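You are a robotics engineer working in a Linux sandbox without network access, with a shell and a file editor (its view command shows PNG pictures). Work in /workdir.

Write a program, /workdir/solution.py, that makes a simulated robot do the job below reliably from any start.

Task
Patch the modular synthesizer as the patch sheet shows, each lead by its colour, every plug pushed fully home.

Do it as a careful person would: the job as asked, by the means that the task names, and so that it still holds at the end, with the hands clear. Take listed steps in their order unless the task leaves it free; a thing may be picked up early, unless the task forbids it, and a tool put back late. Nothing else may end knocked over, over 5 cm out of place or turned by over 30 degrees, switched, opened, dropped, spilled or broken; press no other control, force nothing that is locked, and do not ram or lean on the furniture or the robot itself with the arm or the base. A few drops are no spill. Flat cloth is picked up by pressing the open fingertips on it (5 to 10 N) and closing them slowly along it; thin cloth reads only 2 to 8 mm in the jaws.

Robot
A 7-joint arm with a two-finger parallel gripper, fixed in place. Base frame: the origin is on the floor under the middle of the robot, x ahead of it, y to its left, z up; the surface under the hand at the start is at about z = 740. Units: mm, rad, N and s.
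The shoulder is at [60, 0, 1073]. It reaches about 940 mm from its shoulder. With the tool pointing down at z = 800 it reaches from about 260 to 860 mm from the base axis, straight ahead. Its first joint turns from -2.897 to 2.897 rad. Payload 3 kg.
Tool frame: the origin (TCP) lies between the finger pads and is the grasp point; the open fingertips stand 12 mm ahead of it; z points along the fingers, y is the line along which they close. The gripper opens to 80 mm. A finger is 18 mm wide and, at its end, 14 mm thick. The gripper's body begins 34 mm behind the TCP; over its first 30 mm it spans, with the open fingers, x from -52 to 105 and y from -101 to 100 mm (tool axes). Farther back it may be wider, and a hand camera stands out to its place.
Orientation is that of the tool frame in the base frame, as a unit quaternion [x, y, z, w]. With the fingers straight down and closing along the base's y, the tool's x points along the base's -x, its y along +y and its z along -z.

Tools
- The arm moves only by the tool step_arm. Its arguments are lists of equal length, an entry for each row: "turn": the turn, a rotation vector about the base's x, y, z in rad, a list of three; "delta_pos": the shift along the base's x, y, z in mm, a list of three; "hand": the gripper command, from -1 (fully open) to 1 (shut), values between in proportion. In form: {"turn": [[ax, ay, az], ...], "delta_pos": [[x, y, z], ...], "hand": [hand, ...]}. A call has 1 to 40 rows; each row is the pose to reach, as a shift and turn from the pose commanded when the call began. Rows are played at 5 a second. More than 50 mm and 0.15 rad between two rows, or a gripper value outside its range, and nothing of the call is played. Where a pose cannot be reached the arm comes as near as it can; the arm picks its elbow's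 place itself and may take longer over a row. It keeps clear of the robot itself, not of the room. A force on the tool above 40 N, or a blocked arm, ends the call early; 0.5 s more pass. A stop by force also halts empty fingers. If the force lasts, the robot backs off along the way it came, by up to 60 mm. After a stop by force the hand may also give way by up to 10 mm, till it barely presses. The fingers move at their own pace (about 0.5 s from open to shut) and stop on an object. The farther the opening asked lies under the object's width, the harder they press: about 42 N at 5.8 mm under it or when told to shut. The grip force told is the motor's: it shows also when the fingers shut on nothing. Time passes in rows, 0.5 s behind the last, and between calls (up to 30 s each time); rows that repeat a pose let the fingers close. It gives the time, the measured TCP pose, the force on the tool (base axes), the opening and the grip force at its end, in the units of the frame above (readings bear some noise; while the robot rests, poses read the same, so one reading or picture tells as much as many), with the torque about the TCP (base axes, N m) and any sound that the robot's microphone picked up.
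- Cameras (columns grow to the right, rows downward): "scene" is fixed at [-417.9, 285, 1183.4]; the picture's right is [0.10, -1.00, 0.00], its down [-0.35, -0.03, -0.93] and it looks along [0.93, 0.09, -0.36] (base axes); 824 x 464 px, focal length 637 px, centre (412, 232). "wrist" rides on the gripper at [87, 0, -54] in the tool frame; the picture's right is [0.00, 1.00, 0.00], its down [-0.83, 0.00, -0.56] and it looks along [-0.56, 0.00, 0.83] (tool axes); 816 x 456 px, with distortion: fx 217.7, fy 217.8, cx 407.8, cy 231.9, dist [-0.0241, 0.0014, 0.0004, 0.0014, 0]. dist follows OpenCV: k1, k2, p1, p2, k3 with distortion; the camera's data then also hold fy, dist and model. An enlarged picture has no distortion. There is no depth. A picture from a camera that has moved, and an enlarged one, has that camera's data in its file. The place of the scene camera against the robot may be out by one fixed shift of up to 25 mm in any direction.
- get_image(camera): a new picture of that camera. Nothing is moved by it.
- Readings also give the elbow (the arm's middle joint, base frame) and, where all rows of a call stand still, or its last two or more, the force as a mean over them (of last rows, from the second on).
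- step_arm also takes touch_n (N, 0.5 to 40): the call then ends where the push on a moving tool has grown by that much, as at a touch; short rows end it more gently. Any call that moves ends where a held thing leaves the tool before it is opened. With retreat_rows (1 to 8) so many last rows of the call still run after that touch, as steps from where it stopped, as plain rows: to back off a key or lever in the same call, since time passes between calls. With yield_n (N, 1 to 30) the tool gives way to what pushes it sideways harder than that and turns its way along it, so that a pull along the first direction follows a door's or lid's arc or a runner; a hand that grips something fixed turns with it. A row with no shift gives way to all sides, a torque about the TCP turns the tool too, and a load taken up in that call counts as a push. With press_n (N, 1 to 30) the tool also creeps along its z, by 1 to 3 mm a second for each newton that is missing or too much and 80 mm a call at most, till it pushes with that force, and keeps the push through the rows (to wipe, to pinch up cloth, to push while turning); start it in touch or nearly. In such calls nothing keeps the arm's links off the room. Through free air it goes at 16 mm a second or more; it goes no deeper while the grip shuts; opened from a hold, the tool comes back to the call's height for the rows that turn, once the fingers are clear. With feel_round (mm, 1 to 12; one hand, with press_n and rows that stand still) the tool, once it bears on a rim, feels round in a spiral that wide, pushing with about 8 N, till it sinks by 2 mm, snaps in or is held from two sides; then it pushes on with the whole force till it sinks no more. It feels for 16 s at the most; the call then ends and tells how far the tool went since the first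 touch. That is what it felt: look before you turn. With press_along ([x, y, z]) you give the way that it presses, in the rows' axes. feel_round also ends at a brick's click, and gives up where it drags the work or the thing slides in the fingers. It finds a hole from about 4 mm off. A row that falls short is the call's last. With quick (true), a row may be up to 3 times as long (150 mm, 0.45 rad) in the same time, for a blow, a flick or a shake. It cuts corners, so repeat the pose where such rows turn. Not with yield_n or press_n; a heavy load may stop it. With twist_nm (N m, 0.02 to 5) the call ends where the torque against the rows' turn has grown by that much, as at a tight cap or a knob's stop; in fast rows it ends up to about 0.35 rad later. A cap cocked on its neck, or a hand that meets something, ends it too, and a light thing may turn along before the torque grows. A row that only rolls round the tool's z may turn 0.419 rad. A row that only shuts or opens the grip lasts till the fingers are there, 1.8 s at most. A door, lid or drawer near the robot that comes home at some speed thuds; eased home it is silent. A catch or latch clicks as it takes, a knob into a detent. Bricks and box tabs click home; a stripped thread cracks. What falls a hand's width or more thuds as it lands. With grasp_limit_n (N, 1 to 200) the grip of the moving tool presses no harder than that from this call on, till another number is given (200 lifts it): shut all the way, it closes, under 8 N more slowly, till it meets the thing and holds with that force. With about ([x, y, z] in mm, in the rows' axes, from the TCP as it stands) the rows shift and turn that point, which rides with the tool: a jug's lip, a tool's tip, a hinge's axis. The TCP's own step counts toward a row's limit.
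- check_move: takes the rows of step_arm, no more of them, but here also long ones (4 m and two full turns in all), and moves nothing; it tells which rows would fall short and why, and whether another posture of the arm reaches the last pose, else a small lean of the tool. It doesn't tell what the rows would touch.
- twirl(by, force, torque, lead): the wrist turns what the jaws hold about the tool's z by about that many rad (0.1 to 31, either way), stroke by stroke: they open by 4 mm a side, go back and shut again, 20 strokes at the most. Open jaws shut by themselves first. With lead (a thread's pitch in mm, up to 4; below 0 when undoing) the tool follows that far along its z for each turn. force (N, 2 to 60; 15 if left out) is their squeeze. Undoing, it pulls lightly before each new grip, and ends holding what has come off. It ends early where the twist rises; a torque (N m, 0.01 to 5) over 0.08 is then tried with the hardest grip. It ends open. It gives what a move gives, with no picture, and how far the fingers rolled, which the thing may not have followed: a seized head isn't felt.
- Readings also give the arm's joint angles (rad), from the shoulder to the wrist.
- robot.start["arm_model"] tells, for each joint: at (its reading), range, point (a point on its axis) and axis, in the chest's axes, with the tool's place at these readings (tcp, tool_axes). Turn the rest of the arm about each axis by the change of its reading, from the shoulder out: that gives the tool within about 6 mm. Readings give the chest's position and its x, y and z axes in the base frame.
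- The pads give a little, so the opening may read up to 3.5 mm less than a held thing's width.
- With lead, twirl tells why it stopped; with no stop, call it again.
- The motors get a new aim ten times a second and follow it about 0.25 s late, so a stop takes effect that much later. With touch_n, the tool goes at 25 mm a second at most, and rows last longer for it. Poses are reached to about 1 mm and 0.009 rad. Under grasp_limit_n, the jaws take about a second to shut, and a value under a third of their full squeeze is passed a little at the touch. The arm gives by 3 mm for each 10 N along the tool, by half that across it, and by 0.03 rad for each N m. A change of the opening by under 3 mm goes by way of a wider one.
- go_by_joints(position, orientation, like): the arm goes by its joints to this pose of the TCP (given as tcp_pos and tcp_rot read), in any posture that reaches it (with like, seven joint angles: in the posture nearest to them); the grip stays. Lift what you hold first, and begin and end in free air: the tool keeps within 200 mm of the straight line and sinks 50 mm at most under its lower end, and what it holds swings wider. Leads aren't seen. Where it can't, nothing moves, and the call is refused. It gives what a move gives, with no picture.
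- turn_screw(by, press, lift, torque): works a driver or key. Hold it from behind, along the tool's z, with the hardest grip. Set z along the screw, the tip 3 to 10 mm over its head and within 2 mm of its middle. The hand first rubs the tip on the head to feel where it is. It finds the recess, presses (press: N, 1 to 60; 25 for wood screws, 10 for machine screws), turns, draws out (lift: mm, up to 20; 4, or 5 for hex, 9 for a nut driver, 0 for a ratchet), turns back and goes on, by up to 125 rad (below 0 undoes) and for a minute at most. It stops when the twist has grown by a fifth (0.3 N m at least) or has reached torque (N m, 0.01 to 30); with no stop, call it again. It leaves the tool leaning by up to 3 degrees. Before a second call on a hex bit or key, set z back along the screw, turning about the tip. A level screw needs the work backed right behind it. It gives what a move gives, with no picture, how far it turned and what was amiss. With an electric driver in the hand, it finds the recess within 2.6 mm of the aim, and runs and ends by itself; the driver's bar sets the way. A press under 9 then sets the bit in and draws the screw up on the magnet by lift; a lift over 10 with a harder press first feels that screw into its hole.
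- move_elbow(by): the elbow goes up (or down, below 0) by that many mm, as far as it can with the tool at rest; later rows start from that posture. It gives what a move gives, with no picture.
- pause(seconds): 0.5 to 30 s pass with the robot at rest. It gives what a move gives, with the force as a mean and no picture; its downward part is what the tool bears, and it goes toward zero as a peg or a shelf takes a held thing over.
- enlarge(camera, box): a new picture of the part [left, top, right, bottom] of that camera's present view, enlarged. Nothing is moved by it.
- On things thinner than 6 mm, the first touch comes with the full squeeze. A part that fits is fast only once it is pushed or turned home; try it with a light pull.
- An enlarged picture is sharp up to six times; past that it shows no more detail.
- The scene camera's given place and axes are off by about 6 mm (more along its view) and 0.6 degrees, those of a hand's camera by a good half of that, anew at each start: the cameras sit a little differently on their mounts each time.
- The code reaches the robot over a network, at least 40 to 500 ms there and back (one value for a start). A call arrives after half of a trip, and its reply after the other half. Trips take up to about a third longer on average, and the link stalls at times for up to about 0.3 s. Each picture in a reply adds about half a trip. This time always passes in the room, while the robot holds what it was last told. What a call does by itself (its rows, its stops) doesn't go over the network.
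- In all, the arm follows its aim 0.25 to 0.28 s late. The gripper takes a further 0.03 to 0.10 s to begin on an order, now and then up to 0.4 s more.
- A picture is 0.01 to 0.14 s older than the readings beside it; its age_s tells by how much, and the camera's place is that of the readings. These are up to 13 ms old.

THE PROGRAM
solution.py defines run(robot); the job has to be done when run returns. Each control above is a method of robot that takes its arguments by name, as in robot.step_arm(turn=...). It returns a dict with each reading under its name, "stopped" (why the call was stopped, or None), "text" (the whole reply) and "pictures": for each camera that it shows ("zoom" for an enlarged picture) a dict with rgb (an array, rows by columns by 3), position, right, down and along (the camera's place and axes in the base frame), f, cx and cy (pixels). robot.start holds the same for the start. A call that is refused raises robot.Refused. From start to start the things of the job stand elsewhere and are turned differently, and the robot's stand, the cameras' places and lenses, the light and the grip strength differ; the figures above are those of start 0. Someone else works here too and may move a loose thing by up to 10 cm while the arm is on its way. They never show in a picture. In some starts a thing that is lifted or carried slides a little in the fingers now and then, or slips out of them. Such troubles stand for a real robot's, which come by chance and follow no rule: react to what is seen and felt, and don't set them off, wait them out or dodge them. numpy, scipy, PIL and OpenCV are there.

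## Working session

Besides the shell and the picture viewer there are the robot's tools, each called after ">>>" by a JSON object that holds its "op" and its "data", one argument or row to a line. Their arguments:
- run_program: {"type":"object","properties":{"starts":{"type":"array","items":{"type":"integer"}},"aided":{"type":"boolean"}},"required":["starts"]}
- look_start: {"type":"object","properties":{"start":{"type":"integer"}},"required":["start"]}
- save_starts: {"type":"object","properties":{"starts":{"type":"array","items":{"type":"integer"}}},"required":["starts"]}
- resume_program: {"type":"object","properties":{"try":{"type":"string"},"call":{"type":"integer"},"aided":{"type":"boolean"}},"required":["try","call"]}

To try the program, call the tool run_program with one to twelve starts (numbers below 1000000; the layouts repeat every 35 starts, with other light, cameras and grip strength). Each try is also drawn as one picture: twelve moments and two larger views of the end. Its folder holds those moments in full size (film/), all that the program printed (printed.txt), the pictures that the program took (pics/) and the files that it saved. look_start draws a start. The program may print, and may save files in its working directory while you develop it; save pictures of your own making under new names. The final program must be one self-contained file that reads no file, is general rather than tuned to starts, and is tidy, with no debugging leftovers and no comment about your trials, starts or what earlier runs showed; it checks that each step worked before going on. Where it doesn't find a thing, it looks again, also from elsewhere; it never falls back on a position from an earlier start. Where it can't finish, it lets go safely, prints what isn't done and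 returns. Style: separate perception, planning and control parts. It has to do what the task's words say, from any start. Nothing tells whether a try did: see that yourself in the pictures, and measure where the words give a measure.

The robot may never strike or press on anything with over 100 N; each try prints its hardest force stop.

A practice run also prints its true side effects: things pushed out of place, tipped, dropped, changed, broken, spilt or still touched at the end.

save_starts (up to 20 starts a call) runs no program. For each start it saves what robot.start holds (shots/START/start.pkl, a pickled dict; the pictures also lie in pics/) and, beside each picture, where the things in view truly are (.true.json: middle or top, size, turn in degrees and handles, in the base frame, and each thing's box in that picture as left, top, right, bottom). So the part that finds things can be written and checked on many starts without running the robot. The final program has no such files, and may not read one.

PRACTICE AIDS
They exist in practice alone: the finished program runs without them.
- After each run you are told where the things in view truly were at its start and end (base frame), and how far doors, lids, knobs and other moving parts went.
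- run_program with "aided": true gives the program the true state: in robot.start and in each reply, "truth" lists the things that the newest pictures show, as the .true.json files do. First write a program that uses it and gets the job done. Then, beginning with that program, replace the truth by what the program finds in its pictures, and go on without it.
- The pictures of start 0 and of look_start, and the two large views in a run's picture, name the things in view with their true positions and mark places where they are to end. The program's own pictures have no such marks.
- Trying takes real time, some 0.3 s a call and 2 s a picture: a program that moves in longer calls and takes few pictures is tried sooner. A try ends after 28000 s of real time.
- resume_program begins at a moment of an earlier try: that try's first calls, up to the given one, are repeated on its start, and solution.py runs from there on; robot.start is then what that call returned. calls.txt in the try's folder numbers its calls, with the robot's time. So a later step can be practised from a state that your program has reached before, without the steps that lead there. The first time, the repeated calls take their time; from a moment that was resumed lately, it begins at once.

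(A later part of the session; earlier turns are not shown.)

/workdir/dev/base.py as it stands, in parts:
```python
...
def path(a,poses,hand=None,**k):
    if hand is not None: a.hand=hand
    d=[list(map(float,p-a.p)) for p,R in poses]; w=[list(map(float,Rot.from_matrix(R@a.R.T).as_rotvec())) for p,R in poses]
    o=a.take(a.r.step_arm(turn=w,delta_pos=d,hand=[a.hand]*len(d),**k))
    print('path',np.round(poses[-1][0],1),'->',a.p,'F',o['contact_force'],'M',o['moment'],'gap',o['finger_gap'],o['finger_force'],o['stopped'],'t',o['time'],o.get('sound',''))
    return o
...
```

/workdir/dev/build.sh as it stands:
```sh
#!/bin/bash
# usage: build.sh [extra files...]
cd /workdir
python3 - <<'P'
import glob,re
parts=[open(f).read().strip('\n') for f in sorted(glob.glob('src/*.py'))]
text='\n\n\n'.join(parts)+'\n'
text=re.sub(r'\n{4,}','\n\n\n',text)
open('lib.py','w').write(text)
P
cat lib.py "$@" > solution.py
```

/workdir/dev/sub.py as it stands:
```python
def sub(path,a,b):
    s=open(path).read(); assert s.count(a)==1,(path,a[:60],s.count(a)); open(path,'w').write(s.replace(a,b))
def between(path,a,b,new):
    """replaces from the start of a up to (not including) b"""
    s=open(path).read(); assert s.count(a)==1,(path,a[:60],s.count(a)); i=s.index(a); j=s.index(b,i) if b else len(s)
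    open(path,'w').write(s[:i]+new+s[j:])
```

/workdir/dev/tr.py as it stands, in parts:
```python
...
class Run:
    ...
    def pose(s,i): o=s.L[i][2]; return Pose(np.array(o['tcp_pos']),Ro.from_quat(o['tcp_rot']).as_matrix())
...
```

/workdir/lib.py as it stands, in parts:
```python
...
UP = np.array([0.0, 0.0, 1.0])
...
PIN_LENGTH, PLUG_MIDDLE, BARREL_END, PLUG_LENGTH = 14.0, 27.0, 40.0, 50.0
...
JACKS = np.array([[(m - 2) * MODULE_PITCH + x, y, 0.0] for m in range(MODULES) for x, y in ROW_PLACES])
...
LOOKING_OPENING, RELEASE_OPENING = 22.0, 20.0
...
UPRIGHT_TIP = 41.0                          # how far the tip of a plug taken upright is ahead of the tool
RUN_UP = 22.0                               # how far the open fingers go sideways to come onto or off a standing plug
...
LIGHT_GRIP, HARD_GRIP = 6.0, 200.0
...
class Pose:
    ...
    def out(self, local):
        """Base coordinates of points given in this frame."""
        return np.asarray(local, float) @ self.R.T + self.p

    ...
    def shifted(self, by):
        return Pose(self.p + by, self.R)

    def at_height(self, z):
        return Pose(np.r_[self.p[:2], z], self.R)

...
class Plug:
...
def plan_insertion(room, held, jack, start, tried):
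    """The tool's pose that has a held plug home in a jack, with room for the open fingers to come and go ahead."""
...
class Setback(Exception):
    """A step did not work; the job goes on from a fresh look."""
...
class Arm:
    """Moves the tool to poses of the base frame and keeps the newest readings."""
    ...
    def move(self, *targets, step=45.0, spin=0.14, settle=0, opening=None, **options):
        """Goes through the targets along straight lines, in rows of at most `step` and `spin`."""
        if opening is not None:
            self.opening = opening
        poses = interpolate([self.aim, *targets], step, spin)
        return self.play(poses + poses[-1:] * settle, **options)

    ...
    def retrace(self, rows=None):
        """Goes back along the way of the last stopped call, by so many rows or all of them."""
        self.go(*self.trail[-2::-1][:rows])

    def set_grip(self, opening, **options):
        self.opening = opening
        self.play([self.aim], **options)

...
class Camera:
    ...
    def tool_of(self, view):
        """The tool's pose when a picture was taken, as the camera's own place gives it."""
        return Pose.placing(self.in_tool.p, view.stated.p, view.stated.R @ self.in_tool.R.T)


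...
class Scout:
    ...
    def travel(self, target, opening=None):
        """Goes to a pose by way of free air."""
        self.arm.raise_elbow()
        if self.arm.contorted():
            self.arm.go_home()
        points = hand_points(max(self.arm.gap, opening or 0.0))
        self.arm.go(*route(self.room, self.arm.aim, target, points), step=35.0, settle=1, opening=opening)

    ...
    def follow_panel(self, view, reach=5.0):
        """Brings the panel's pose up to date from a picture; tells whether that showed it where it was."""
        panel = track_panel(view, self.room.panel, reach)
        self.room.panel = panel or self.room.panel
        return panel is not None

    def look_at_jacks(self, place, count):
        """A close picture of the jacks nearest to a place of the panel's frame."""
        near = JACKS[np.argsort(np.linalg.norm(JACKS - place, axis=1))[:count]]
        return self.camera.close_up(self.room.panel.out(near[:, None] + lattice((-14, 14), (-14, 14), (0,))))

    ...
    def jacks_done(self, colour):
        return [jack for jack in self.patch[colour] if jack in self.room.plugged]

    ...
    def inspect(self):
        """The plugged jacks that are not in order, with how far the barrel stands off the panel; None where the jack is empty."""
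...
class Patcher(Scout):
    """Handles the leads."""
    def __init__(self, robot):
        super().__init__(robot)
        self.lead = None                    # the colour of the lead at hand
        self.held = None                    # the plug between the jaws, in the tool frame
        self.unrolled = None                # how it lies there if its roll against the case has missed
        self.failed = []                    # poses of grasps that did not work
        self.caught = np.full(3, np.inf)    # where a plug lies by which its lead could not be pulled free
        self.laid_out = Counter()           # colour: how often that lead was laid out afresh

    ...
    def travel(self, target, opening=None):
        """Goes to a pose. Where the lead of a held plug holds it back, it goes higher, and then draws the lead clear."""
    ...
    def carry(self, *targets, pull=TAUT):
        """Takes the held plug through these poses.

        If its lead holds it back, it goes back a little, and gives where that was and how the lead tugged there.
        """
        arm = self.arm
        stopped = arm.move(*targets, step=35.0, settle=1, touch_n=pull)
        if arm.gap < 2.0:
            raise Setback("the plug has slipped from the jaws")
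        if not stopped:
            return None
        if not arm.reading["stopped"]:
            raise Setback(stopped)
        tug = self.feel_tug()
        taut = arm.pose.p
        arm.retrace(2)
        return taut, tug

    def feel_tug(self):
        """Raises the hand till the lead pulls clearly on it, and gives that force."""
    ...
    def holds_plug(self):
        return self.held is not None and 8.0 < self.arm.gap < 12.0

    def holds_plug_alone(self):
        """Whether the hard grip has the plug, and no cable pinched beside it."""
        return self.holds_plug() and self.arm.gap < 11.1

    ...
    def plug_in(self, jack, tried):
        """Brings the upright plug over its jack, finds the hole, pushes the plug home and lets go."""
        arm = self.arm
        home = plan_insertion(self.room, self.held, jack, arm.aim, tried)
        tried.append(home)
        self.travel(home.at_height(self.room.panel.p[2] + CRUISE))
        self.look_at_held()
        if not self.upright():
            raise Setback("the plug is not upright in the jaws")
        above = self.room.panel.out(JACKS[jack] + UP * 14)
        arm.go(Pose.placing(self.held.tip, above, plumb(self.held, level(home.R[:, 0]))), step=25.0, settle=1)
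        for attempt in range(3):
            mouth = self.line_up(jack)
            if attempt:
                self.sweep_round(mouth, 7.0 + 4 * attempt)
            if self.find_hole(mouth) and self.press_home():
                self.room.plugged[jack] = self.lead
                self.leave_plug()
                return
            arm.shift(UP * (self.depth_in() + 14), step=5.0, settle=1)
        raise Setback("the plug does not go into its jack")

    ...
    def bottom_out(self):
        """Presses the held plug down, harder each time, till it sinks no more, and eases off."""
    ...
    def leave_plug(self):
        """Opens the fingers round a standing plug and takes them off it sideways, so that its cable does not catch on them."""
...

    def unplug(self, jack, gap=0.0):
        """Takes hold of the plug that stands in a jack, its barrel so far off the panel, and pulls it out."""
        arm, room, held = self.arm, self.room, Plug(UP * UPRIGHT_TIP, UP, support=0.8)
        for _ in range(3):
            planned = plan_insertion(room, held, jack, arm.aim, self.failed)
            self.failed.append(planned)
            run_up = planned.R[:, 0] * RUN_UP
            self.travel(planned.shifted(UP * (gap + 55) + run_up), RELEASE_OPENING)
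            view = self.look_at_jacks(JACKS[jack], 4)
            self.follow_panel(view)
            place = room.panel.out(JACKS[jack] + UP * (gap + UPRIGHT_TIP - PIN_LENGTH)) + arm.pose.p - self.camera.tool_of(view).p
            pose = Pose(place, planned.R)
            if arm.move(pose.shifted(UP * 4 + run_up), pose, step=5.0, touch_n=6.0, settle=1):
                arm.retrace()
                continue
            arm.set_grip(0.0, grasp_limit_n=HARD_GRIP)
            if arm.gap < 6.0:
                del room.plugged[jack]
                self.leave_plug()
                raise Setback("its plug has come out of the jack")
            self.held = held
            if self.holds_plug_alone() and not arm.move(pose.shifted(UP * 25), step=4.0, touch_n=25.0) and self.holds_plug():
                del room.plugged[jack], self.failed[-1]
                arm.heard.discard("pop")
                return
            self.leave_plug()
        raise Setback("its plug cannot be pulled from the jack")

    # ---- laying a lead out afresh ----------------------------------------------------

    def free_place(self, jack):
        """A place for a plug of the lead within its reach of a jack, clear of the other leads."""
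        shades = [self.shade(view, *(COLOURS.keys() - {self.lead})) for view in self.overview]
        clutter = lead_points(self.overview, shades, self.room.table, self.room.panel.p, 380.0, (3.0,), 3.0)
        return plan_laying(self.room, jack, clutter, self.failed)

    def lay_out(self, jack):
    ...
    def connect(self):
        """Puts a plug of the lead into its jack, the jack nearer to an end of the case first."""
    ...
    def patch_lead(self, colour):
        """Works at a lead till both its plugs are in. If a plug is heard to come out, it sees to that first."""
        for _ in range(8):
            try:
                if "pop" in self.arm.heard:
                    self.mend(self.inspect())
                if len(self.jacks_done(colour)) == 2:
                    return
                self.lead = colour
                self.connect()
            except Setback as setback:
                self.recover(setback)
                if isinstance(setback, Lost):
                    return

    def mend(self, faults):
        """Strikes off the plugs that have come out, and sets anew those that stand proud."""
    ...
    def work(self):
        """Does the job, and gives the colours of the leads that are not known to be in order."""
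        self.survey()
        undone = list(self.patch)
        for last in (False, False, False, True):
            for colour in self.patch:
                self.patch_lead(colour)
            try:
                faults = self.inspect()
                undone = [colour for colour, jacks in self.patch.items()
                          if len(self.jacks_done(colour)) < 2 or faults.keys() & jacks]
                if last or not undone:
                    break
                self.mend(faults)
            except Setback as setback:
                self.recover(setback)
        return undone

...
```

```bash
cd /workdir && md5sum solution.py dev/sol_060.py && sed -n 120,300p runs/060_start314/calls.txt | awk '{printf "%s:%s:%s ", $1,$2,substr($4,1,1)} END{print ""}'
```

```text
1503934fda42bec9808495768080ac5f  solution.py
1503934fda42bec9808495768080ac5f  dev/sol_060.py
120:292.0:e 121:292.2:e 122:294.1:s 123:295.9:s 124:297.9:s 125:299.6:s 126:300.4:s 127:301.4:s 128:306.7:s 129:311.7:s 130:311.8:g 131:313.3:m 132:315.6:s 133:315.7:g 134:318.0:s 135:318.1:g 136:322.1:s 137:322.2:e 138:324.1:s 139:324.2:e 140:328.4:s 141:328.6:e 142:330.4:s 143:330.6:e 144:333.4:s 145:333.5:e 146:335.4:s 147:335.6:e 148:338.4:s 149:338.6:g 150:340.9:s 151:341.0:g 152:343.3:s 153:343.4:g 154:346.6:s 155:346.8:e 156:350.9:s 157:351.9:s 158:353.9:s 159:380.9:s 160:382.6:s 161:389.0:s 162:390.8:s 163:390.9:e 164:392.8:s 165:392.9:e 166:393.1:e 167:395.0:s 168:397.1:s 169:399.0:s 170:400.6:s 171:401.5:s 172:402.9:s 173:408.2:s 174:414.2:s 175:414.3:e 176:415.7:m 177:417.5:s 178:417.6:e 179:421.7:s 180:421.8:e 181:423.1:s 182:426.9:s 183:428.9:s 184:430.1:s 185:443.9:s 186:444.0:e 187:444.2:e 188:445.8:s 189:446.6:s 190:452.5:s 191:453.5:s 192:466.7:s 193:466.8:e 194:468.7:s 195:468.8:e 196:469.0:e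 197:470.9:s 198:472.8:s 199:474.7:s 200:476.4:s 201:477.2:s 202:479.1:s 203:484.3:s 204:490.5:s 205:490.7:e 206:492.8:s 207:492.9:e 208:497.9:s 209:498.0:e 210:499.9:s 211:500.0:e 212:506.3:s 213:506.4:e 214:507.7:s 215:511.6:s 216:513.1:s 217:514.3:s 218:516.1:s 219:517.9:s 220:519.5:s 221:521.1:s 222:522.7:s 223:523.6:s 224:559.2:s 225:559.3:e 226:559.4:e 227:561.1:s 228:562.5:s 229:568.3:s 230:569.3:s 231:578.3:s 232:578.5:e 233:580.4:s 234:580.5:e 235:588.7:s 236:588.9:e 237:597.1:s 238:597.3:e 239:597.5:e 240:599.5:s 241:601.4:s 242:603.1:s 243:604.8:s 244:605.6:s 245:607.1:s 246:612.3:s 247:617.0:s 248:617.1:g 249:619.4:s 250:619.5:g 251:621.8:s 252:621.9:g 253:625.3:s 254:625.4:e 255:627.3:s 256:627.4:e 257:634.8:s 258:634.9:e 259:636.6:s 260:640.7:s 261:643.8:s 262:645.1:s 263:660.7:s 264:660.9:e 265:661.0:e 266:662.6:s 267:663.4:s 268:669.3:s 269:670.3:s 270:675.4:s 271:677.1:s 272:678.7:s 273:679.7:s 274:682.8:s 275:684.4:s 276:685.5:s 277:695.1:s 278:696.2:s 279:698.5:s 280:700.2:s 281:701.2:s 282:709.1:s 283:732.5:s 284:732.6:e 285:734.6:s 286:734.7:e 287:734.9:e 288:736.8:s 289:738.7:s 290:740.8:s 291:742.4:s 292:743.3:s 293:745.0:s 294:750.2:s 295:752.7:m 296:754.2:s 297:759.1:g 298:762.8:s 299:762.9:e 300:764.8:s 
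```

View /workdir/runs/060_start314/film.png

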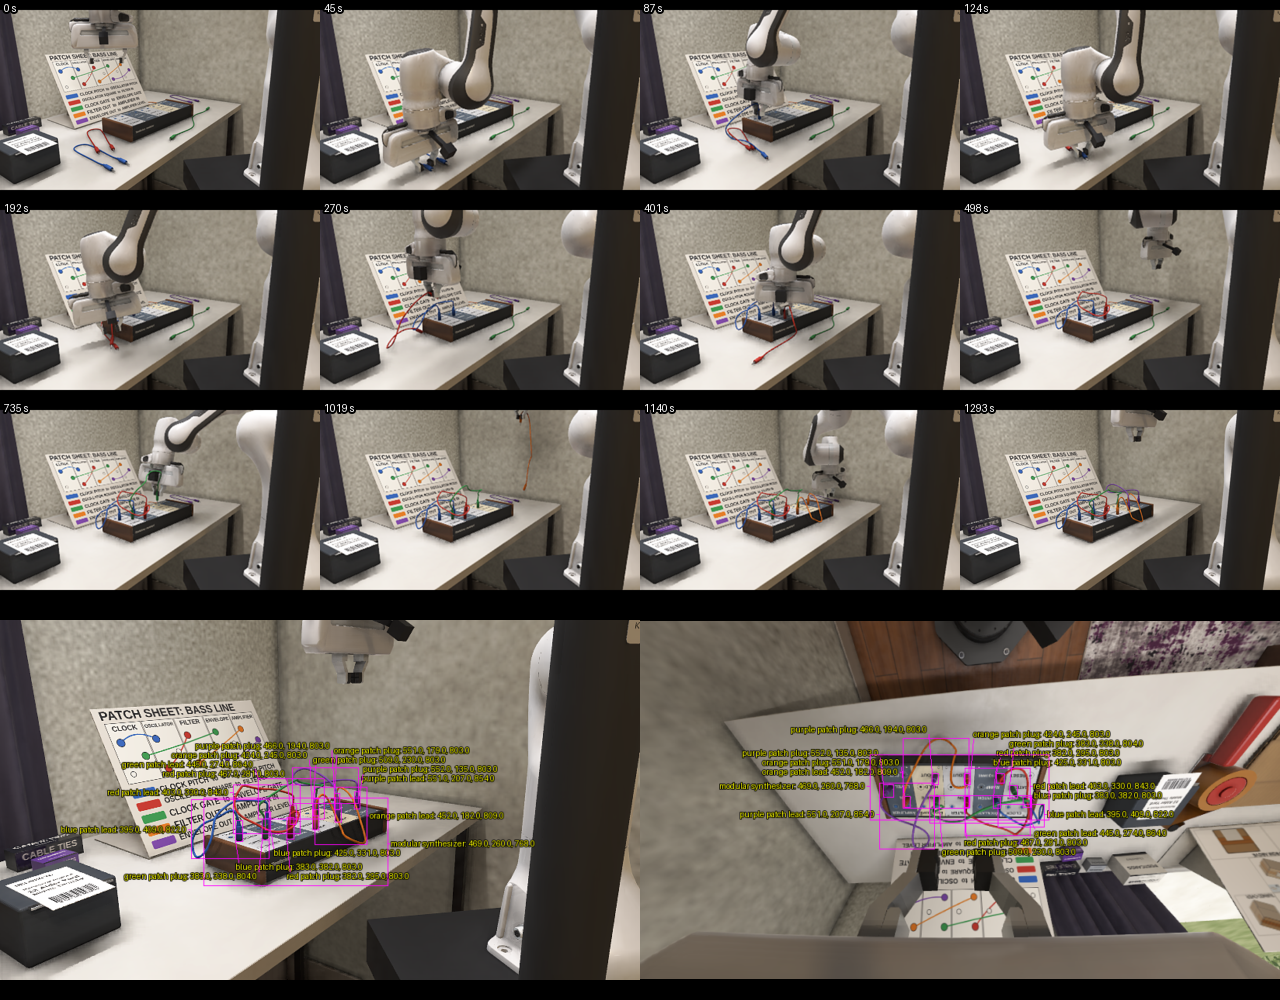

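```bash
cd /workdir && cat > dev/x_truth.py <<'E'


def run(robot):
    arm = Arm(robot)
    print(robot.start["text"][:420])

    def show(label):
        r = robot.get_image(camera="scene")
        near = [t for t in r.get("truth", []) if "plug" in t["name"] and t["centre"][2] > 790]
        print(label, arm.pose.p, arm.force, [(t["name"][:3], t["centre"][2], t["foot_top_z"], t["tilt"], t["yaw"]) for t in near])

    show("at the push")
    over = arm.pose
    for push in (9.0, 11.0):
        arm.move(over.at_height(over.p[2] - push), step=2.0, settle=1)
        show(f"push {push}")
    arm.move(over.at_height(arm.pose.p[2] - 4.0))
    arm.set_grip(0.0, grasp_limit_n=LIGHT_GRIP)
    show("light")
    arm.set_grip(0.0, grasp_limit_n=HARD_GRIP)
    arm.move(over.at_height(arm.pose.p[2] - 7.0), step=2.0, settle=1)
    show("again")
    arm.move(over.at_height(arm.pose.p[2] - 1.0))
    arm.set_grip(20.0)
    show("released")
E
dev/build.sh dev/x_truth.py && python3 -c "import solution"
```

```text
(no output)
```

>>> {"op": "resume_program", "data": {
  "try": "060_start314",
  "call": 243,
  "aided": true
}}

```text
start 314: the program ran to its end; ended at 616 s after 14 calls; force stops 1, the hardest at 44 N; side effects: red patch lead is still touched; green patch lead is still touched; picture: runs/061_start314/film.png
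truly, at the start (base frame, mm): blue patch lead middle [249.0, 464.0, 742.0]; blue patch plug middle [148.0, 413.0, 745.0], turned -52.0 degrees; blue patch plug middle [177.0, 377.0, 745.0], turned -52.0 degrees; red patch lead middle [369.0, 458.0, 743.0]; red patch plug middle [256.0, 450.0, 746.0], turned -73.0 degrees; red patch plug middle [268.0, 407.0, 745.0], turned -75.0 degrees; green patch lead middle [465.0, 96.0, 742.0]; green patch plug middle [311.0, 214.0, 745.0], turned -137.0 degrees; green patch plug middle [619.0, -22.0, 745.0], turned -130.0 degrees; orange patch lead middle [740.0, 189.0, 742.0]; orange patch plug middle [705.0, 88.0, 745.0], turned -19.0 degrees; purple patch lead middle [856.0, 50.0, 742.0]; purple patch plug middle [745.0, 25.0, 745.0], turned -65.0 degrees; purple patch plug middle [764.0, -17.0, 745.0], turned -65.0 degrees; modular synthesizer middle [469.0, 260.0, 768.0], turned -50.0 degrees; address label middle [178.0, 600.0, 815.0], turned -45.0 degrees
truly, at the end (base frame, mm): blue patch lead middle [391.0, 408.0, 820.0]; blue patch plug middle [383.0, 382.0, 803.0], turned 46.0 degrees; blue patch plug middle [425.0, 331.0, 803.0], turned 121.0 degrees; red patch lead middle [404.0, 330.0, 841.0]; red patch plug middle [382.0, 295.0, 803.0], turned -31.0 degrees; red patch plug middle [467.0, 281.0, 803.0], turned -167.0 degrees; green patch lead middle [282.0, 323.0, 799.0]; green patch plug middle [329.0, 237.0, 746.0], turned -145.0 degrees; green patch plug middle [383.0, 338.0, 803.0], turned 3.0 degrees; purple patch lead middle [856.0, 50.0, 742.0]; purple patch plug middle [745.0, 25.0, 745.0], turned -65.0 degrees; purple patch plug middle [764.0, -17.0, 745.0], turned -65.0 degrees; modular synthesizer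 middle [469.0, 260.0, 768.0], turned -50.0 degrees; patch sheet middle [671.0, 456.0, 873.0], turned -47.0 degrees; address label middle [178.0, 600.0, 815.0], turned -45.0 degrees; label feeder middle [197.0, 618.0, 777.0], turned -45.0 degrees
time: 604.8
tcp_pos: [384.8, 338.5, 819.6]
tcp_rot: [0.997, -0.048, -0.053, -0.004]
contact_force: [-8.2, -3.1, 19.0]
moment: [-0.12, 0.16, 0.0]
finger_gap: 9.9
finger_force: 40.0
joint angles: [1.035, 0.297, -0.218, 2.442, 0.319, 0.494, -2.51]
elbow: [161.2, 138.8, 1349.8]
joints allow a turn about the tool's z of: [5.061, -2.094]
chest position: [-0.4, -0.5, 1073.0]
chest axes: [[1.0, 0.0, 0.0004], [0.0, 1.0, 0.000
at the push [384.8 338.5 819.6] [-8.2 -3.1 19. ] [('blu', 803.0, [778.0, 828.0], 0, 46.0), ('blu', 803.0, [778.0, 828.0], 0, 121.0), ('red', 803.0, [778.0, 828.0], 0, -31.0), ('red', 803.0, [778.0, 828.0], 0, -167.0), ('gre', 803.0, [778.0, 828.0], 3, 3.0)]
push 9.0 [385.8 338.5 817.4] [-9. -8. 36.] [('blu', 803.0, [778.0, 828.0], 0, 46.0), ('blu', 803.0, [778.0, 828.0], 0, 121.0), ('red', 803.0, [778.0, 828.0], 0, -31.0), ('red', 803.0, [778.0, 828.0], 0, -167.0), ('gre', 803.0, [778.0, 828.0], 4, 3.0)]
push 11.0 [385.7 338.4 817.6] [-3.9 -3.4  6.1] [('blu', 803.0, [778.0, 828.0], 0, 46.0), ('blu', 803.0, [778.0, 828.0], 0, 121.0), ('red', 803.0, [778.0, 828.0], 0, -31.0), ('red', 803.0, [778.0, 828.0], 0, -167.0), ('gre', 803.0, [778.0, 829.0], 4, 3.0)]
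light [385.9 338.  814.7] [-2.9 -3.8  8.1] [('blu', 803.0, [778.0, 828.0], 0, 46.0), ('blu', 803.0, [778.0, 828.0], 0, 121.0), ('red', 803.0, [778.0, 828.0], 0, -31.0), ('red', 803.0, [778.0, 828.0], 0, -167.0), ('gre', 803.0, [778.0, 828.0], 2, 3.0)]
again [385.8 338.  814.5] [-3.6 -7.6 22.9] [('blu', 803.0, [778.0, 828.0], 0, 46.0), ('blu', 803.0, [778.0, 828.0], 0, 121.0), ('red', 803.0, [778.0, 828.0], 0, -31.0), ('red', 803.0, [778.0, 828.0], 0, -167.0), ('gre', 803.0, [778.0, 828.0], 2, 3.0)]
released [385.7 337.9 814.7] [ 0.3 -0.1  0.5] [('blu', 803.0, [778.0, 828.0], 0, 46.0), ('blu', 803.0, [778.0, 828.0], 0, 121.0), ('red', 803.0, [778.0, 828.0], 0, -31.0), ('red', 803.0, [778.0, 828.0], 0, -167.0), ('gre', 803.0, [778.0, 828.0], 1, 3.0)]
```

```bash
cd /workdir && cp dev/sol_060.py solution.py && md5sum solution.py
```

```text
1503934fda42bec9808495768080ac5f  solution.py
```

```bash
cd /workdir && awk '$2>590 && $2<900 {printf "%s:%s:%s ", $1,$2,substr($4,1,1)} END{print ""}' runs/059_start22/calls.txt; cat > dev/x_truth.py <<'E'


def run(robot):
    print(robot.start["text"][:130])
    r = robot.get_image(camera="scene")
    print([(t["name"][:3], t["centre"], t["foot_top_z"], t["tilt"]) for t in r.get("truth", []) if "green patch plug" in t["name"]])
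E
dev/build.sh dev/x_truth.py && python3 -c "import solution"
```

```text
259:590.9:s 260:592.0:s 261:593.7:s 262:595.0:s 263:595.9:s 264:597.0:s 265:602.2:s 266:605.5:s 267:605.6:e 268:607.6:s 269:607.7:e 270:614.2:s 271:614.4:e 272:616.4:s 273:616.5:e 274:619.7:s 275:619.9:e 276:621.1:s 277:625.0:s 278:626.7:s 279:628.0:s 280:655.0:s 281:655.2:e 282:655.5:e 283:657.1:s 284:658.5:s 285:664.5:s 286:665.6:s 287:674.9:s 288:675.0:e 289:677.2:s 290:677.4:e 291:686.3:s 292:686.5:e 293:695.5:s 294:695.7:e 295:696.0:e 296:698.0:s 297:699.9:s 298:701.8:s 299:702.7:s 300:704.2:s 301:705.9:s 302:707.0:s 303:708.7:s 304:709.5:s 305:711.0:s 306:716.3:s 307:721.1:s 308:721.2:g 309:723.6:s 310:723.8:g 311:726.2:s 312:726.4:g 313:730.1:s 314:730.3:e 315:732.4:s 316:732.6:e 317:739.1:s 318:739.3:e 319:740.8:s 320:744.7:s 321:746.6:s 322:747.8:s 323:760.2:s 324:760.4:e 325:760.7:e 326:762.2:s 327:763.7:s 328:769.6:s 329:770.9:s 330:784.1:s 331:785.8:s 332:786.9:s 333:789.0:s 334:790.6:s 335:791.7:s 336:809.0:s 337:829.9:s 338:830.1:e 339:832.3:s 340:832.4:e 341:832.7:e 342:834.5:s 343:836.4:s 344:838.6:s 345:839.5:s 346:840.6:s 347:842.4:s 348:843.7:s 349:845.4:s 350:846.3:s 351:847.3:s 352:852.6:s 353:855.3:s 354:855.5:e 355:857.5:s 356:857.6:e 357:862.4:s 358:862.6:e 359:863.9:s 360:867.8:s 361:869.7:s 362:871.0:s 363:883.1:s 364:883.3:e 365:883.6:e 366:885.2:s 367:886.6:s 368:892.5:s 369:893.6:s 
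```

>>> {"op": "resume_program", "data": {
  "try": "060_start314",
  "call": 269,
  "aided": true
}}

```text
start 314: the program ran to its end; ended at 671 s after 1 calls; force stops 0; side effects: green patch a is still touched; green patch lead is still touched; picture: runs/062_start314/film.png
truly, at the start (base frame, mm): blue patch lead middle [249.0, 464.0, 742.0]; blue patch plug middle [148.0, 413.0, 745.0], turned -52.0 degrees; blue patch plug middle [177.0, 377.0, 745.0], turned -52.0 degrees; red patch lead middle [369.0, 458.0, 743.0]; red patch plug middle [256.0, 450.0, 746.0], turned -73.0 degrees; red patch plug middle [268.0, 407.0, 745.0], turned -75.0 degrees; green patch lead middle [465.0, 96.0, 742.0]; green patch plug middle [311.0, 214.0, 745.0], turned -137.0 degrees; green patch plug middle [619.0, -22.0, 745.0], turned -130.0 degrees; orange patch lead middle [740.0, 189.0, 742.0]; orange patch plug middle [705.0, 88.0, 745.0], turned -19.0 degrees; purple patch lead middle [856.0, 50.0, 742.0]; purple patch plug middle [745.0, 25.0, 745.0], turned -65.0 degrees; purple patch plug middle [764.0, -17.0, 745.0], turned -65.0 degrees; modular synthesizer middle [469.0, 260.0, 768.0], turned -50.0 degrees; address label middle [178.0, 600.0, 815.0], turned -45.0 degrees
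truly, at the end (base frame, mm): blue patch lead middle [394.0, 410.0, 822.0]; blue patch plug middle [383.0, 382.0, 803.0], turned 46.0 degrees; blue patch plug middle [425.0, 331.0, 803.0], turned 121.0 degrees; red patch lead middle [404.0, 330.0, 845.0]; red patch plug middle [382.0, 295.0, 803.0], turned -31.0 degrees; red patch plug middle [467.0, 281.0, 803.0], turned -167.0 degrees; green patch lead middle [312.0, 403.0, 876.0]; green patch plug middle [313.0, 380.0, 810.0], turned -61.0 degrees; green patch plug middle [383.0, 338.0, 803.0], turned 2.0 degrees; orange patch lead middle [740.0, 189.0, 742.0]; purple patch lead middle [856.0, 50.0, 742.0]; purple patch plug middle [745.0, 25.0, 745.0], turned -65.0 degrees; purple patch plug middle [764.0, -17.0, 745.0], turned -65.0 degrees; modular synthesizer middle [469.0, 260.0, 768.0], turned -50.0 degrees; address label middle [178.0, 600.0, 815.0], turned -45.0 degrees; label feeder middle [197.0, 618.0, 777.0], turned -45.0 degrees
time: 670.3
tcp_pos: [313.5, 379.8, 830.0]
tcp_rot: [0.904, -0.426, 0.003, 0.0]
contact_force: [0.4, 0.5, -0.2]
moment: [-0.01, -0
[('gre', [313.0, 380.0, 810.0], [784.0, 835.0], 11), ('gre', [383.0, 338.0, 803.0], [778.0, 828.0], 1)]
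```

>>> {"op": "resume_program", "data": {
  "try": "060_start314",
  "call": 283,
  "aided": true
}}

```text
start 314: the program ran to its end; ended at 733 s after 1 calls; force stops 0; side effects: green patch a is still touched; green patch lead is still touched; picture: runs/063_start314/film.png
truly, at the start (base frame, mm): blue patch lead middle [249.0, 464.0, 742.0]; blue patch plug middle [148.0, 413.0, 745.0], turned -52.0 degrees; blue patch plug middle [177.0, 377.0, 745.0], turned -52.0 degrees; red patch lead middle [369.0, 458.0, 743.0]; red patch plug middle [256.0, 450.0, 746.0], turned -73.0 degrees; red patch plug middle [268.0, 407.0, 745.0], turned -75.0 degrees; green patch lead middle [465.0, 96.0, 742.0]; green patch plug middle [311.0, 214.0, 745.0], turned -137.0 degrees; green patch plug middle [619.0, -22.0, 745.0], turned -130.0 degrees; orange patch lead middle [740.0, 189.0, 742.0]; orange patch plug middle [705.0, 88.0, 745.0], turned -19.0 degrees; purple patch lead middle [856.0, 50.0, 742.0]; purple patch plug middle [745.0, 25.0, 745.0], turned -65.0 degrees; purple patch plug middle [764.0, -17.0, 745.0], turned -65.0 degrees; modular synthesizer middle [469.0, 260.0, 768.0], turned -50.0 degrees; address label middle [178.0, 600.0, 815.0], turned -45.0 degrees
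truly, at the end (base frame, mm): blue patch lead middle [394.0, 410.0, 822.0]; blue patch plug middle [383.0, 382.0, 803.0], turned 45.0 degrees; blue patch plug middle [425.0, 331.0, 803.0], turned 122.0 degrees; red patch lead middle [404.0, 330.0, 845.0]; red patch plug middle [382.0, 295.0, 803.0], turned -32.0 degrees; red patch plug middle [467.0, 281.0, 803.0], turned -167.0 degrees; green patch lead middle [432.0, 296.0, 945.0]; green patch plug middle [508.0, 234.0, 924.0], turned -60.0 degrees; green patch plug middle [383.0, 338.0, 804.0], turned -6.0 degrees; orange patch lead middle [740.0, 189.0, 742.0]; purple patch lead middle [856.0, 50.0, 742.0]; purple patch plug middle [745.0, 25.0, 745.0], turned -65.0 degrees; purple patch plug middle [764.0, -17.0, 745.0], turned -65.0 degrees; modular synthesizer middle [469.0, 260.0, 768.0], turned -50.0 degrees; patch sheet middle [671.0, 456.0, 873.0], turned -47.0 degrees
time: 732.5
tcp_pos: [509.7, 231.9, 943.9]
tcp_rot: [0.907, -0.418, -0.035, -0.027]
contact_force: [0.3, 0.5, -0.3]
mean force: [-
[('gre', [508.0, 234.0, 924.0], [898.0, 949.0], 6), ('gre', [383.0, 338.0, 804.0], [779.0, 829.0], 0)]
```

```bash
cd /workdir && cp dev/sol_060.py solution.py && md5sum solution.py
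```

```text
1503934fda42bec9808495768080ac5f  solution.py
```

```bash
cd /workdir && python3 - <<'E'
import sys
sys.path.insert(0,'dev')
from sub import sub, between
J='src/r_job.py'
sub(J,'''        self.laid_out = Counter() ''','''        self.tugged = set()                 # the jacks whose plugs may have been raised by a pull on their leads
        self.laid_out = Counter() ''')
sub(J,'''        tug = self.feel_tug()
''','''        self.tugged.update(self.jacks_done(self.lead))
        tug = self.feel_tug()
''')
sub(J,'''                self.room.plugged[jack] = self.lead
''','''                self.room.plugged[jack] = self.lead
                self.tugged.discard(jack)
''')
between(J,'    def unplug(self, jack, gap=0.0):','    # ---- laying a lead out afresh','''    def take_hold(self, jack, gap=0.0):
        """Shuts the fingers on the plug that stands in a jack, its barrel so far off the panel; tells whether they got there."""
        arm, room = self.arm, self.room
        planned = plan_insertion(room, Plug(UP * UPRIGHT_TIP, UP), jack, arm.aim, self.failed)
        self.failed.append(planned)
        run_up = planned.R[:, 0] * RUN_UP
        self.travel(planned.shifted(UP * (gap + 55) + run_up), RELEASE_OPENING)
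        view = self.look_at_jacks(JACKS[jack], 4)
        self.follow_panel(view)
        place = room.panel.out(JACKS[jack] + UP * (gap + UPRIGHT_TIP - PIN_LENGTH)) + arm.pose.p - self.camera.tool_of(view).p
        pose = Pose(place, planned.R)
        if arm.move(pose.shifted(UP * 4 + run_up), pose, step=5.0, touch_n=6.0, settle=1):
            arm.retrace()
            return False
        arm.set_grip(0.0, grasp_limit_n=HARD_GRIP)
        if arm.gap < 6.0:
            del room.plugged[jack]
            self.leave_plug()
            raise Setback("its plug has come out of the jack")
        return True

    def unplug(self, jack, gap=0.0):
        """Pulls out the plug that stands in a jack, its barrel so far off the panel."""
        arm = self.arm
        for _ in range(3):
            if not self.take_hold(jack, gap):
                continue
            self.held = Plug(UP * UPRIGHT_TIP, UP, support=0.8)
            if self.holds_plug_alone() and not arm.move(arm.aim.shifted(UP * 25), step=4.0, touch_n=25.0) and self.holds_plug():
                del self.room.plugged[jack], self.failed[-1]
                arm.heard.discard("pop")
                return
            self.leave_plug()
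        raise Setback("its plug cannot be pulled from the jack")

    def press_again(self, jack):
        """Presses a plug home once more, as a pull on its lead may have raised it by less than the camera can see."""
        self.tugged.discard(jack)
        if any(self.take_hold(jack) for _ in range(3)):
            self.bottom_out()
            self.leave_plug()

''')
sub(J,'''        for _ in range(8):
            try:
                if "pop" in self.arm.heard:
                    self.mend(self.inspect())
                if len(self.jacks_done(colour)) == 2:
                    return
                self.lead = colour
                self.connect()
''','''        for _ in range(9):
            try:
                if "pop" in self.arm.heard:
                    self.mend(self.inspect())
                self.lead, raised = colour, self.tugged.intersection(self.patch[colour])
                if len(self.jacks_done(colour)) < 2:
                    self.connect()
                elif raised:
                    self.press_again(raised.pop())
                else:
                    return
''')
sub(J,'"""Works at a lead till both its plugs are in. If','"""Works at a lead till both its plugs are home. If')
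E
cat > dev/x_tug.py <<'E'


_co, _pa, _th, _me = Patcher.connect, Patcher.press_again, Patcher.take_hold, Patcher.mend


def co(self):
    first = self.jacks_done(self.lead)
    _co(self)
    if self.tugged & set(first):
        print("real tug", self.lead)
    self.tugged.update(first)


def th(self, jack, gap=0.0):
    ok = _th(self, jack, gap)
    self.log = getattr(self, "log", []) + [(ok, self.arm.gap)]
    return ok


def pa(self, jack):
    self.log, t = [], self.arm.reading["time"]
    _pa(self, jack)
    print(f"again {jack} t={t:.0f}-{self.arm.reading['time']:.0f}", self.log, "pop" * ("pop" in self.arm.heard))


def me(self, faults):
    print("mend", faults)
    _me(self, faults)


Patcher.connect, Patcher.press_again, Patcher.take_hold, Patcher.mend = co, pa, th, me
E
dev/build.sh dev/x_tug.py && python3 -c "import solution" && awk 'length>130' lib.py; python3 dev/unused.py
```

```text
2111 lines; longest 130 ; >130: 0
```

>>> {"op": "run_program", "data": {
  "starts": [314,22,313,320,11],
  "aided": true
}}

```text
start 314: the program ran to its end; ended at 1322 s after 538 calls; force stops 0; side effects: none; picture: runs/064_start314/film.png
truly, at the start (base frame, mm): blue patch lead middle [249.0, 464.0, 742.0]; blue patch plug middle [148.0, 413.0, 745.0], turned -52.0 degrees; blue patch plug middle [177.0, 377.0, 745.0], turned -52.0 degrees; red patch lead middle [369.0, 458.0, 743.0]; red patch plug middle [256.0, 450.0, 746.0], turned -73.0 degrees; red patch plug middle [268.0, 407.0, 745.0], turned -75.0 degrees; green patch lead middle [465.0, 96.0, 742.0]; green patch plug middle [311.0, 214.0, 745.0], turned -137.0 degrees; green patch plug middle [619.0, -22.0, 745.0], turned -130.0 degrees; orange patch lead middle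 [740.0, 189.0, 742.0]; orange patch plug middle [705.0, 88.0, 745.0], turned -19.0 degrees; purple patch lead middle [856.0, 50.0, 742.0]; purple patch plug middle [745.0, 25.0, 745.0], turned -65.0 degrees; purple patch plug middle [764.0, -17.0, 745.0], turned -65.0 degrees; modular synthesizer middle [469.0, 260.0, 768.0], turned -50.0 degrees; address label middle [178.0, 600.0, 815.0], turned -45.0 degrees
truly, at the end (base frame, mm): blue patch lead middle [400.0, 401.0, 823.0]; blue patch plug middle [383.0, 382.0, 803.0], turned 176.0 degrees; blue patch plug middle [425.0, 331.0, 803.0], turned 63.0 degrees; red patch lead middle [404.0, 256.0, 810.0]; red patch plug middle [467.0, 281.0, 803.0], turned -146.0 degrees; red patch plug middle [382.0, 296.0, 803.0], turned -141.0 degrees; green patch lead middle [479.0, 316.0, 826.0]; green patch plug middle [509.0, 230.0, 803.0], turned 33.0 degrees; green patch plug middle [383.0, 338.0, 803.0], turned 168.0 degrees; orange patch lead middle [468.0, 191.0, 826.0]; orange patch plug middle [424.0, 245.0, 803.0], turned 174.0 degrees; orange patch plug middle [552.0, 180.0, 803.0], turned -155.0 degrees; purple patch lead middle [548.0, 209.0, 860.0]; purple patch plug middle [552.0, 135.0, 803.0], turned -84.0 degrees; purple patch plug middle [467.0, 194.0, 803.0], turned -96.0 degrees; modular synthesizer middle [469.0, 260.0, 768.0], turned -50.0 degrees
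real tug blue
again 0 t=256-272 [(True, 10.2)] 
real tug red
again 5 t=603-620 [(True, 9.6)] 
real tug green
again 1 t=908-926 [(True, 10.1)] 
again 12 t=1106-1123 [(True, 9.9)] 
again 13 t=1295-1313 [(True, 9.5)] 
The patch is done.

start 22: the program ran to its end; ended at 1332 s after 538 calls; force stops 0; side effects: none; picture: runs/064_start22/film.png
truly, at the start (base frame, mm): blue patch lead middle [249.0, 647.0, 742.0]; blue patch plug middle [158.0, 580.0, 745.0], turned -42.0 degrees; blue patch plug middle [192.0, 550.0, 745.0], turned -42.0 degrees; red patch lead middle [355.0, 625.0, 742.0]; red patch plug middle [247.0, 590.0, 745.0], turned -61.0 degrees; red patch plug middle [269.0, 550.0, 745.0], turned -61.0 degrees; green patch lead middle [365.0, 292.0, 742.0]; green patch plug middle [246.0, 446.0, 745.0], turned -145.0 degrees; green patch plug middle [483.0, 139.0, 745.0], turned -145.0 degrees; orange patch lead middle [693.0, 301.0, 742.0]; orange patch plug middle [606.0, 241.0, 745.0], turned -35.0 degrees; orange patch plug middle [643.0, 215.0, 745.0], turned -35.0 degrees; purple patch lead middle [762.0, 177.0, 742.0]; purple patch plug middle [661.0, 127.0, 745.0], turned -52.0 degrees; purple patch plug middle [689.0, 91.0, 745.0], turned -52.0 degrees; modular synthesizer middle [452.0, 395.0, 768.0], turned -42.0 degrees
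truly, at the end (base frame, mm): blue patch lead middle [344.0, 453.0, 812.0]; blue patch plug middle [398.0, 460.0, 803.0], turned -85.0 degrees; blue patch plug middle [349.0, 504.0, 803.0], turned 173.0 degrees; red patch lead middle [361.0, 441.0, 821.0]; red patch plug middle [361.0, 418.0, 803.0], turned 178.0 degrees; red patch plug middle [447.0, 416.0, 803.0], turned 131.0 degrees; green patch lead middle [381.0, 377.0, 832.0]; green patch plug middle [496.0, 372.0, 803.0], turned -84.0 degrees; green patch plug middle [355.0, 460.0, 803.0], turned 98.0 degrees; orange patch lead middle [469.0, 303.0, 836.0]; orange patch plug middle [410.0, 374.0, 803.0], turned 127.0 degrees; orange patch plug middle [545.0, 328.0, 803.0], turned 114.0 degrees; purple patch lead middle [524.0, 360.0, 826.0]; purple patch plug middle [459.0, 330.0, 803.0], turned -160.0 degrees; purple patch plug middle [553.0, 284.0, 803.0], turned -53.0 degrees; modular synthesizer middle [452.0, 395.0, 768.0], turned -42.0 degrees
real tug blue
again 0 t=270-287 [(True, 9.4)] 
real tug red
again 5 t=546-564 [(True, 9.8)] 
real tug green
again 1 t=869-887 [(True, 10.3)] 
real tug orange
again 12 t=1129-1146 [(True, 10.2)] 
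again 13 t=1301-1318 [(True, 10.0)] 
The patch is done.

start 313: the program ran to its end; ended at 1358 s after 583 calls; force stops 0; side effects: none; picture: runs/064_start313/film.png
truly, at the start (base frame, mm): blue patch lead middle [364.0, 487.0, 742.0]; blue patch plug middle [266.0, 430.0, 745.0], turned -48.0 degrees; blue patch plug middle [296.0, 396.0, 745.0], turned -48.0 degrees; red patch lead middle [521.0, 472.0, 742.0]; red patch plug middle [408.0, 459.0, 745.0], turned -72.0 degrees; red patch plug middle [423.0, 416.0, 745.0], turned -72.0 degrees; green patch lead middle [471.0, 180.0, 742.0]; green patch plug middle [327.0, 311.0, 745.0], turned -136.0 degrees; green patch plug middle [614.0, 49.0, 745.0], turned -136.0 degrees; orange patch lead middle [871.0, 193.0, 761.0]; orange patch plug middle [824.0, 135.0, 745.0], turned -25.0 degrees; orange patch plug middle [865.0, 111.0, 745.0], turned -29.0 degrees; purple patch lead middle [809.0, 130.0, 744.0]; purple patch plug middle [733.0, 47.0, 745.0], turned -31.0 degrees; purple patch plug middle [772.0, 23.0, 745.0], turned -31.0 degrees; modular synthesizer middle [637.0, 294.0, 768.0], turned -42.0 degrees
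truly, at the end (base frame, mm): blue patch lead middle [505.0, 412.0, 811.0]; blue patch plug middle [581.0, 357.0, 803.0], turned -8.0 degrees; blue patch plug middle [531.0, 401.0, 803.0], turned 56.0 degrees; red patch lead middle [554.0, 351.0, 835.0]; red patch plug middle [544.0, 315.0, 803.0], turned 173.0 degrees; red patch plug middle [630.0, 314.0, 803.0], turned -119.0 degrees; green patch lead middle [570.0, 335.0, 825.0]; green patch plug middle [538.0, 357.0, 803.0], turned 106.0 degrees; green patch plug middle [680.0, 270.0, 803.0], turned -135.0 degrees; orange patch lead middle [676.0, 229.0, 820.0]; orange patch plug middle [594.0, 272.0, 803.0], turned -6.0 degrees; orange patch plug middle [730.0, 227.0, 803.0], turned -35.0 degrees; purple patch lead middle [722.0, 250.0, 851.0]; purple patch plug middle [643.0, 228.0, 803.0], turned 113.0 degrees; purple patch plug middle [737.0, 184.0, 803.0], turned 105.0 degrees; modular synthesizer middle [635.0, 294.0, 768.0], turned -41.0 degrees
again 0 t=179-196 [(True, 10.0)] 
real tug red
again 5 t=470-487 [(True, 9.7)] 
again 1 t=659-676 [(True, 10.0)] 
The orange lead: the plug is not as it was seen.
The orange lead: the plug is not as it was seen.
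The orange lead: something is under the hand.
The orange lead: something is under the hand.
real tug orange
again 13 t=1335-1353 [(True, 9.8)] 
The patch is done.

start 320: the program ran to its end; ended at 1296 s after 564 calls; force stops 1, the hardest at 40 N; side effects: none; picture: runs/064_start320/film.png
truly, at the start (base frame, mm): blue patch lead middle [369.0, 633.0, 743.0]; blue patch plug middle [260.0, 607.0, 746.0], turned -64.0 degrees; blue patch plug middle [275.0, 568.0, 747.0], turned -64.0 degrees; red patch lead middle [296.0, 584.0, 743.0]; red patch plug middle [230.0, 492.0, 745.0], turned -24.0 degrees; red patch plug middle [271.0, 473.0, 745.0], turned -25.0 degrees; green patch lead middle [350.0, 241.0, 742.0]; green patch plug middle [224.0, 388.0, 745.0], turned -142.0 degrees; green patch plug middle [477.0, 94.0, 745.0], turned -142.0 degrees; orange patch lead middle [662.0, 114.0, 742.0]; orange patch plug middle [563.0, 80.0, 745.0], turned -75.0 degrees; orange patch plug middle [575.0, 36.0, 745.0], turned -75.0 degrees; purple patch lead middle [788.0, 160.0, 742.0]; purple patch plug middle [691.0, 102.0, 745.0], turned -47.0 degrees; purple patch plug middle [722.0, 68.0, 745.0], turned -47.0 degrees; modular synthesizer middle [466.0, 317.0, 768.0], turned -42.0 degrees
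truly, at the end (base frame, mm): blue patch lead middle [354.0, 372.0, 812.0]; blue patch plug middle [412.0, 381.0, 803.0], turned -82.0 degrees; blue patch plug middle [363.0, 426.0, 803.0], turned 138.0 degrees; red patch lead middle [407.0, 308.0, 813.0]; red patch plug middle [375.0, 340.0, 803.0], turned -31.0 degrees; red patch plug middle [461.0, 337.0, 803.0], turned -48.0 degrees; green patch lead middle [397.0, 315.0, 831.0]; green patch plug middle [510.0, 293.0, 803.0], turned -84.0 degrees; green patch plug middle [370.0, 382.0, 803.0], turned 101.0 degrees; orange patch lead middle [500.0, 315.0, 836.0]; orange patch plug middle [424.0, 296.0, 803.0], turned 94.0 degrees; orange patch plug middle [559.0, 249.0, 803.0], turned -123.0 degrees; purple patch lead middle [548.0, 277.0, 846.0]; purple patch plug middle [473.0, 251.0, 803.0], turned 147.0 degrees; purple patch plug middle [566.0, 205.0, 803.0], turned -101.0 degrees; modular synthesizer middle [466.0, 317.0, 768.0], turned -42.0 degrees
real tug blue
again 0 t=264-280 [(True, 10.2)] 
real tug red
again 5 t=531-547 [(True, 10.4)] 
The green lead: the jaws did not get hold of the plug.
The green lead: something is under the hand.
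real tug green
again 1 t=851-876 [(True, 11.8)] 
again 12 t=1028-1046 [(True, 9.9)] 
real tug purple
again 13 t=1270-1288 [(True, 10.2)] 
The patch is done.

start 11: the program ran to its end; ended at 1310 s after 532 calls; force stops 0; side effects: none; picture: runs/064_start11/film.png
truly, at the start (base frame, mm): blue patch lead middle [188.0, 631.0, 742.0]; blue patch plug middle [99.0, 556.0, 745.0], turned -26.0 degrees; blue patch plug middle [140.0, 535.0, 745.0], turned -26.0 degrees; red patch lead middle [343.0, 526.0, 742.0]; red patch plug middle [230.0, 517.0, 745.0], turned -74.0 degrees; red patch plug middle [242.0, 473.0, 745.0], turned -74.0 degrees; green patch lead middle [304.0, 271.0, 742.0]; green patch plug middle [164.0, 405.0, 745.0], turned -137.0 degrees; green patch plug middle [444.0, 136.0, 745.0], turned -137.0 degrees; orange patch lead middle [666.0, 256.0, 742.0]; orange patch plug middle [647.0, 185.0, 745.0], turned -21.0 degrees; purple patch lead middle [780.0, 126.0, 742.0]; purple patch plug middle [670.0, 100.0, 745.0], turned -65.0 degrees; purple patch plug middle [689.0, 58.0, 745.0], turned -65.0 degrees; address label middle [107.0, 670.0, 815.0], turned -45.0 degrees; label feeder middle [126.0, 689.0, 777.0], turned -45.0 degrees
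truly, at the end (base frame, mm): blue patch lead middle [366.0, 502.0, 839.0]; blue patch plug middle [372.0, 417.0, 803.0], turned -9.0 degrees; blue patch plug middle [322.0, 460.0, 803.0], turned 30.0 degrees; red patch lead middle [369.0, 415.0, 834.0]; red patch plug middle [335.0, 375.0, 803.0], turned 170.0 degrees; red patch plug middle [422.0, 374.0, 803.0], turned -154.0 degrees; green patch lead middle [353.0, 357.0, 836.0]; green patch plug middle [329.0, 417.0, 803.0], turned -94.0 degrees; green patch plug middle [472.0, 331.0, 803.0], turned 116.0 degrees; orange patch lead middle [482.0, 301.0, 840.0]; orange patch plug middle [385.0, 332.0, 803.0], turned 140.0 degrees; orange patch plug middle [522.0, 288.0, 803.0], turned 124.0 degrees; purple patch lead middle [511.0, 319.0, 863.0]; purple patch plug middle [529.0, 245.0, 803.0], turned -77.0 degrees; purple patch plug middle [435.0, 289.0, 803.0], turned -104.0 degrees; modular synthesizer middle [427.0, 354.0, 768.0], turned -41.0 degrees
again 0 t=191-209 [(True, 10.0)] 
The red lead: the plug is not as it was seen.
The red lead: the plug is not as it was seen.
real tug red
again 5 t=568-584 [(True, 9.3)] 
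real tug green
again 1 t=836-855 [(True, 10.1)] 
real tug orange
again 12 t=1101-1119 [(True, 9.6)] 
again 13 t=1284-1304 [(True, 9.6)] 
The patch is done.
```

```bash
cd /workdir && dev/build.sh && md5sum solution.py
```

```text
ad33898bdc7c3fa886cdef1629ade728  solution.py
```

```bash
cd /workdir && python3 - <<'E'
import sys
sys.path.insert(0,'dev')
from sub import sub
sub('src/r_job.py','''< 2 or faults.keys() & jacks]''','''< 2 or (faults.keys() | self.tugged).intersection(jacks)]''')
E
dev/build.sh && python3 dev/unused.py; python3 -c "import solution" && cmp lib.py solution.py && cp solution.py dev/sol_065.py && rm -rf dev/src_065 && cp -r src dev/src_065; md5sum solution.py; sed -n '/    def patch_lead/,$p' solution.py; grep -n -i "truth\|debug\|start [0-9]\|open(" solution.py
```

```text
2111 lines; longest 130 ; >130: 0
53c0c3dee0fde51deb82b53358aa1a04  solution.py
    def patch_lead(self, colour):
        """Works at a lead till both its plugs are home. If a plug is heard to come out, it sees to that first."""
        for _ in range(9):
            try:
                if "pop" in self.arm.heard:
                    self.mend(self.inspect())
                self.lead, raised = colour, self.tugged.intersection(self.patch[colour])
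                if len(self.jacks_done(colour)) < 2:
                    self.connect()
                elif raised:
                    self.press_again(raised.pop())
                else:
                    return
            except Setback as setback:
                self.recover(setback)
                if isinstance(setback, Lost):
                    return

    def mend(self, faults):
        """Strikes off the plugs that have come out, and sets anew those that stand proud."""
        for jack in [jack for jack, gap in faults.items() if gap is None]:
            del self.room.plugged[jack]
        for jack in faults.keys() & self.room.plugged.keys():
            self.lead = self.room.plugged[jack]
            self.unplug(jack, faults[jack])
            self.install(jack)

    def work(self):
        """Does the job, and gives the colours of the leads that are not known to be in order."""
        self.survey()
        undone = list(self.patch)
        for last in (False, False, False, True):
            for colour in self.patch:
                self.patch_lead(colour)
            try:
                faults = self.inspect()
                undone = [colour for colour, jacks in self.patch.items()
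                          if len(self.jacks_done(colour)) < 2 or (faults.keys() | self.tugged).intersection(jacks)]
                if last or not undone:
                    break
                self.mend(faults)
            except Setback as setback:
                self.recover(setback)
        return undone

    def withdraw(self):
        """Takes the open hand up and clear of the work."""
        with contextlib.suppress(Setback):
            if self.room:
                self.travel(self.in_front(0.0, -110.0, 270.0), RELEASE_OPENING)


def run(robot):
    patcher = Patcher(robot)
    try:
        undone = patcher.work()
        print(f"Not done: these leads are not fully plugged in: {', '.join(undone)}." if undone else "The patch is done.")
    except Setback as setback:
        print(f"Not done: {setback}.")
    patcher.withdraw()
```

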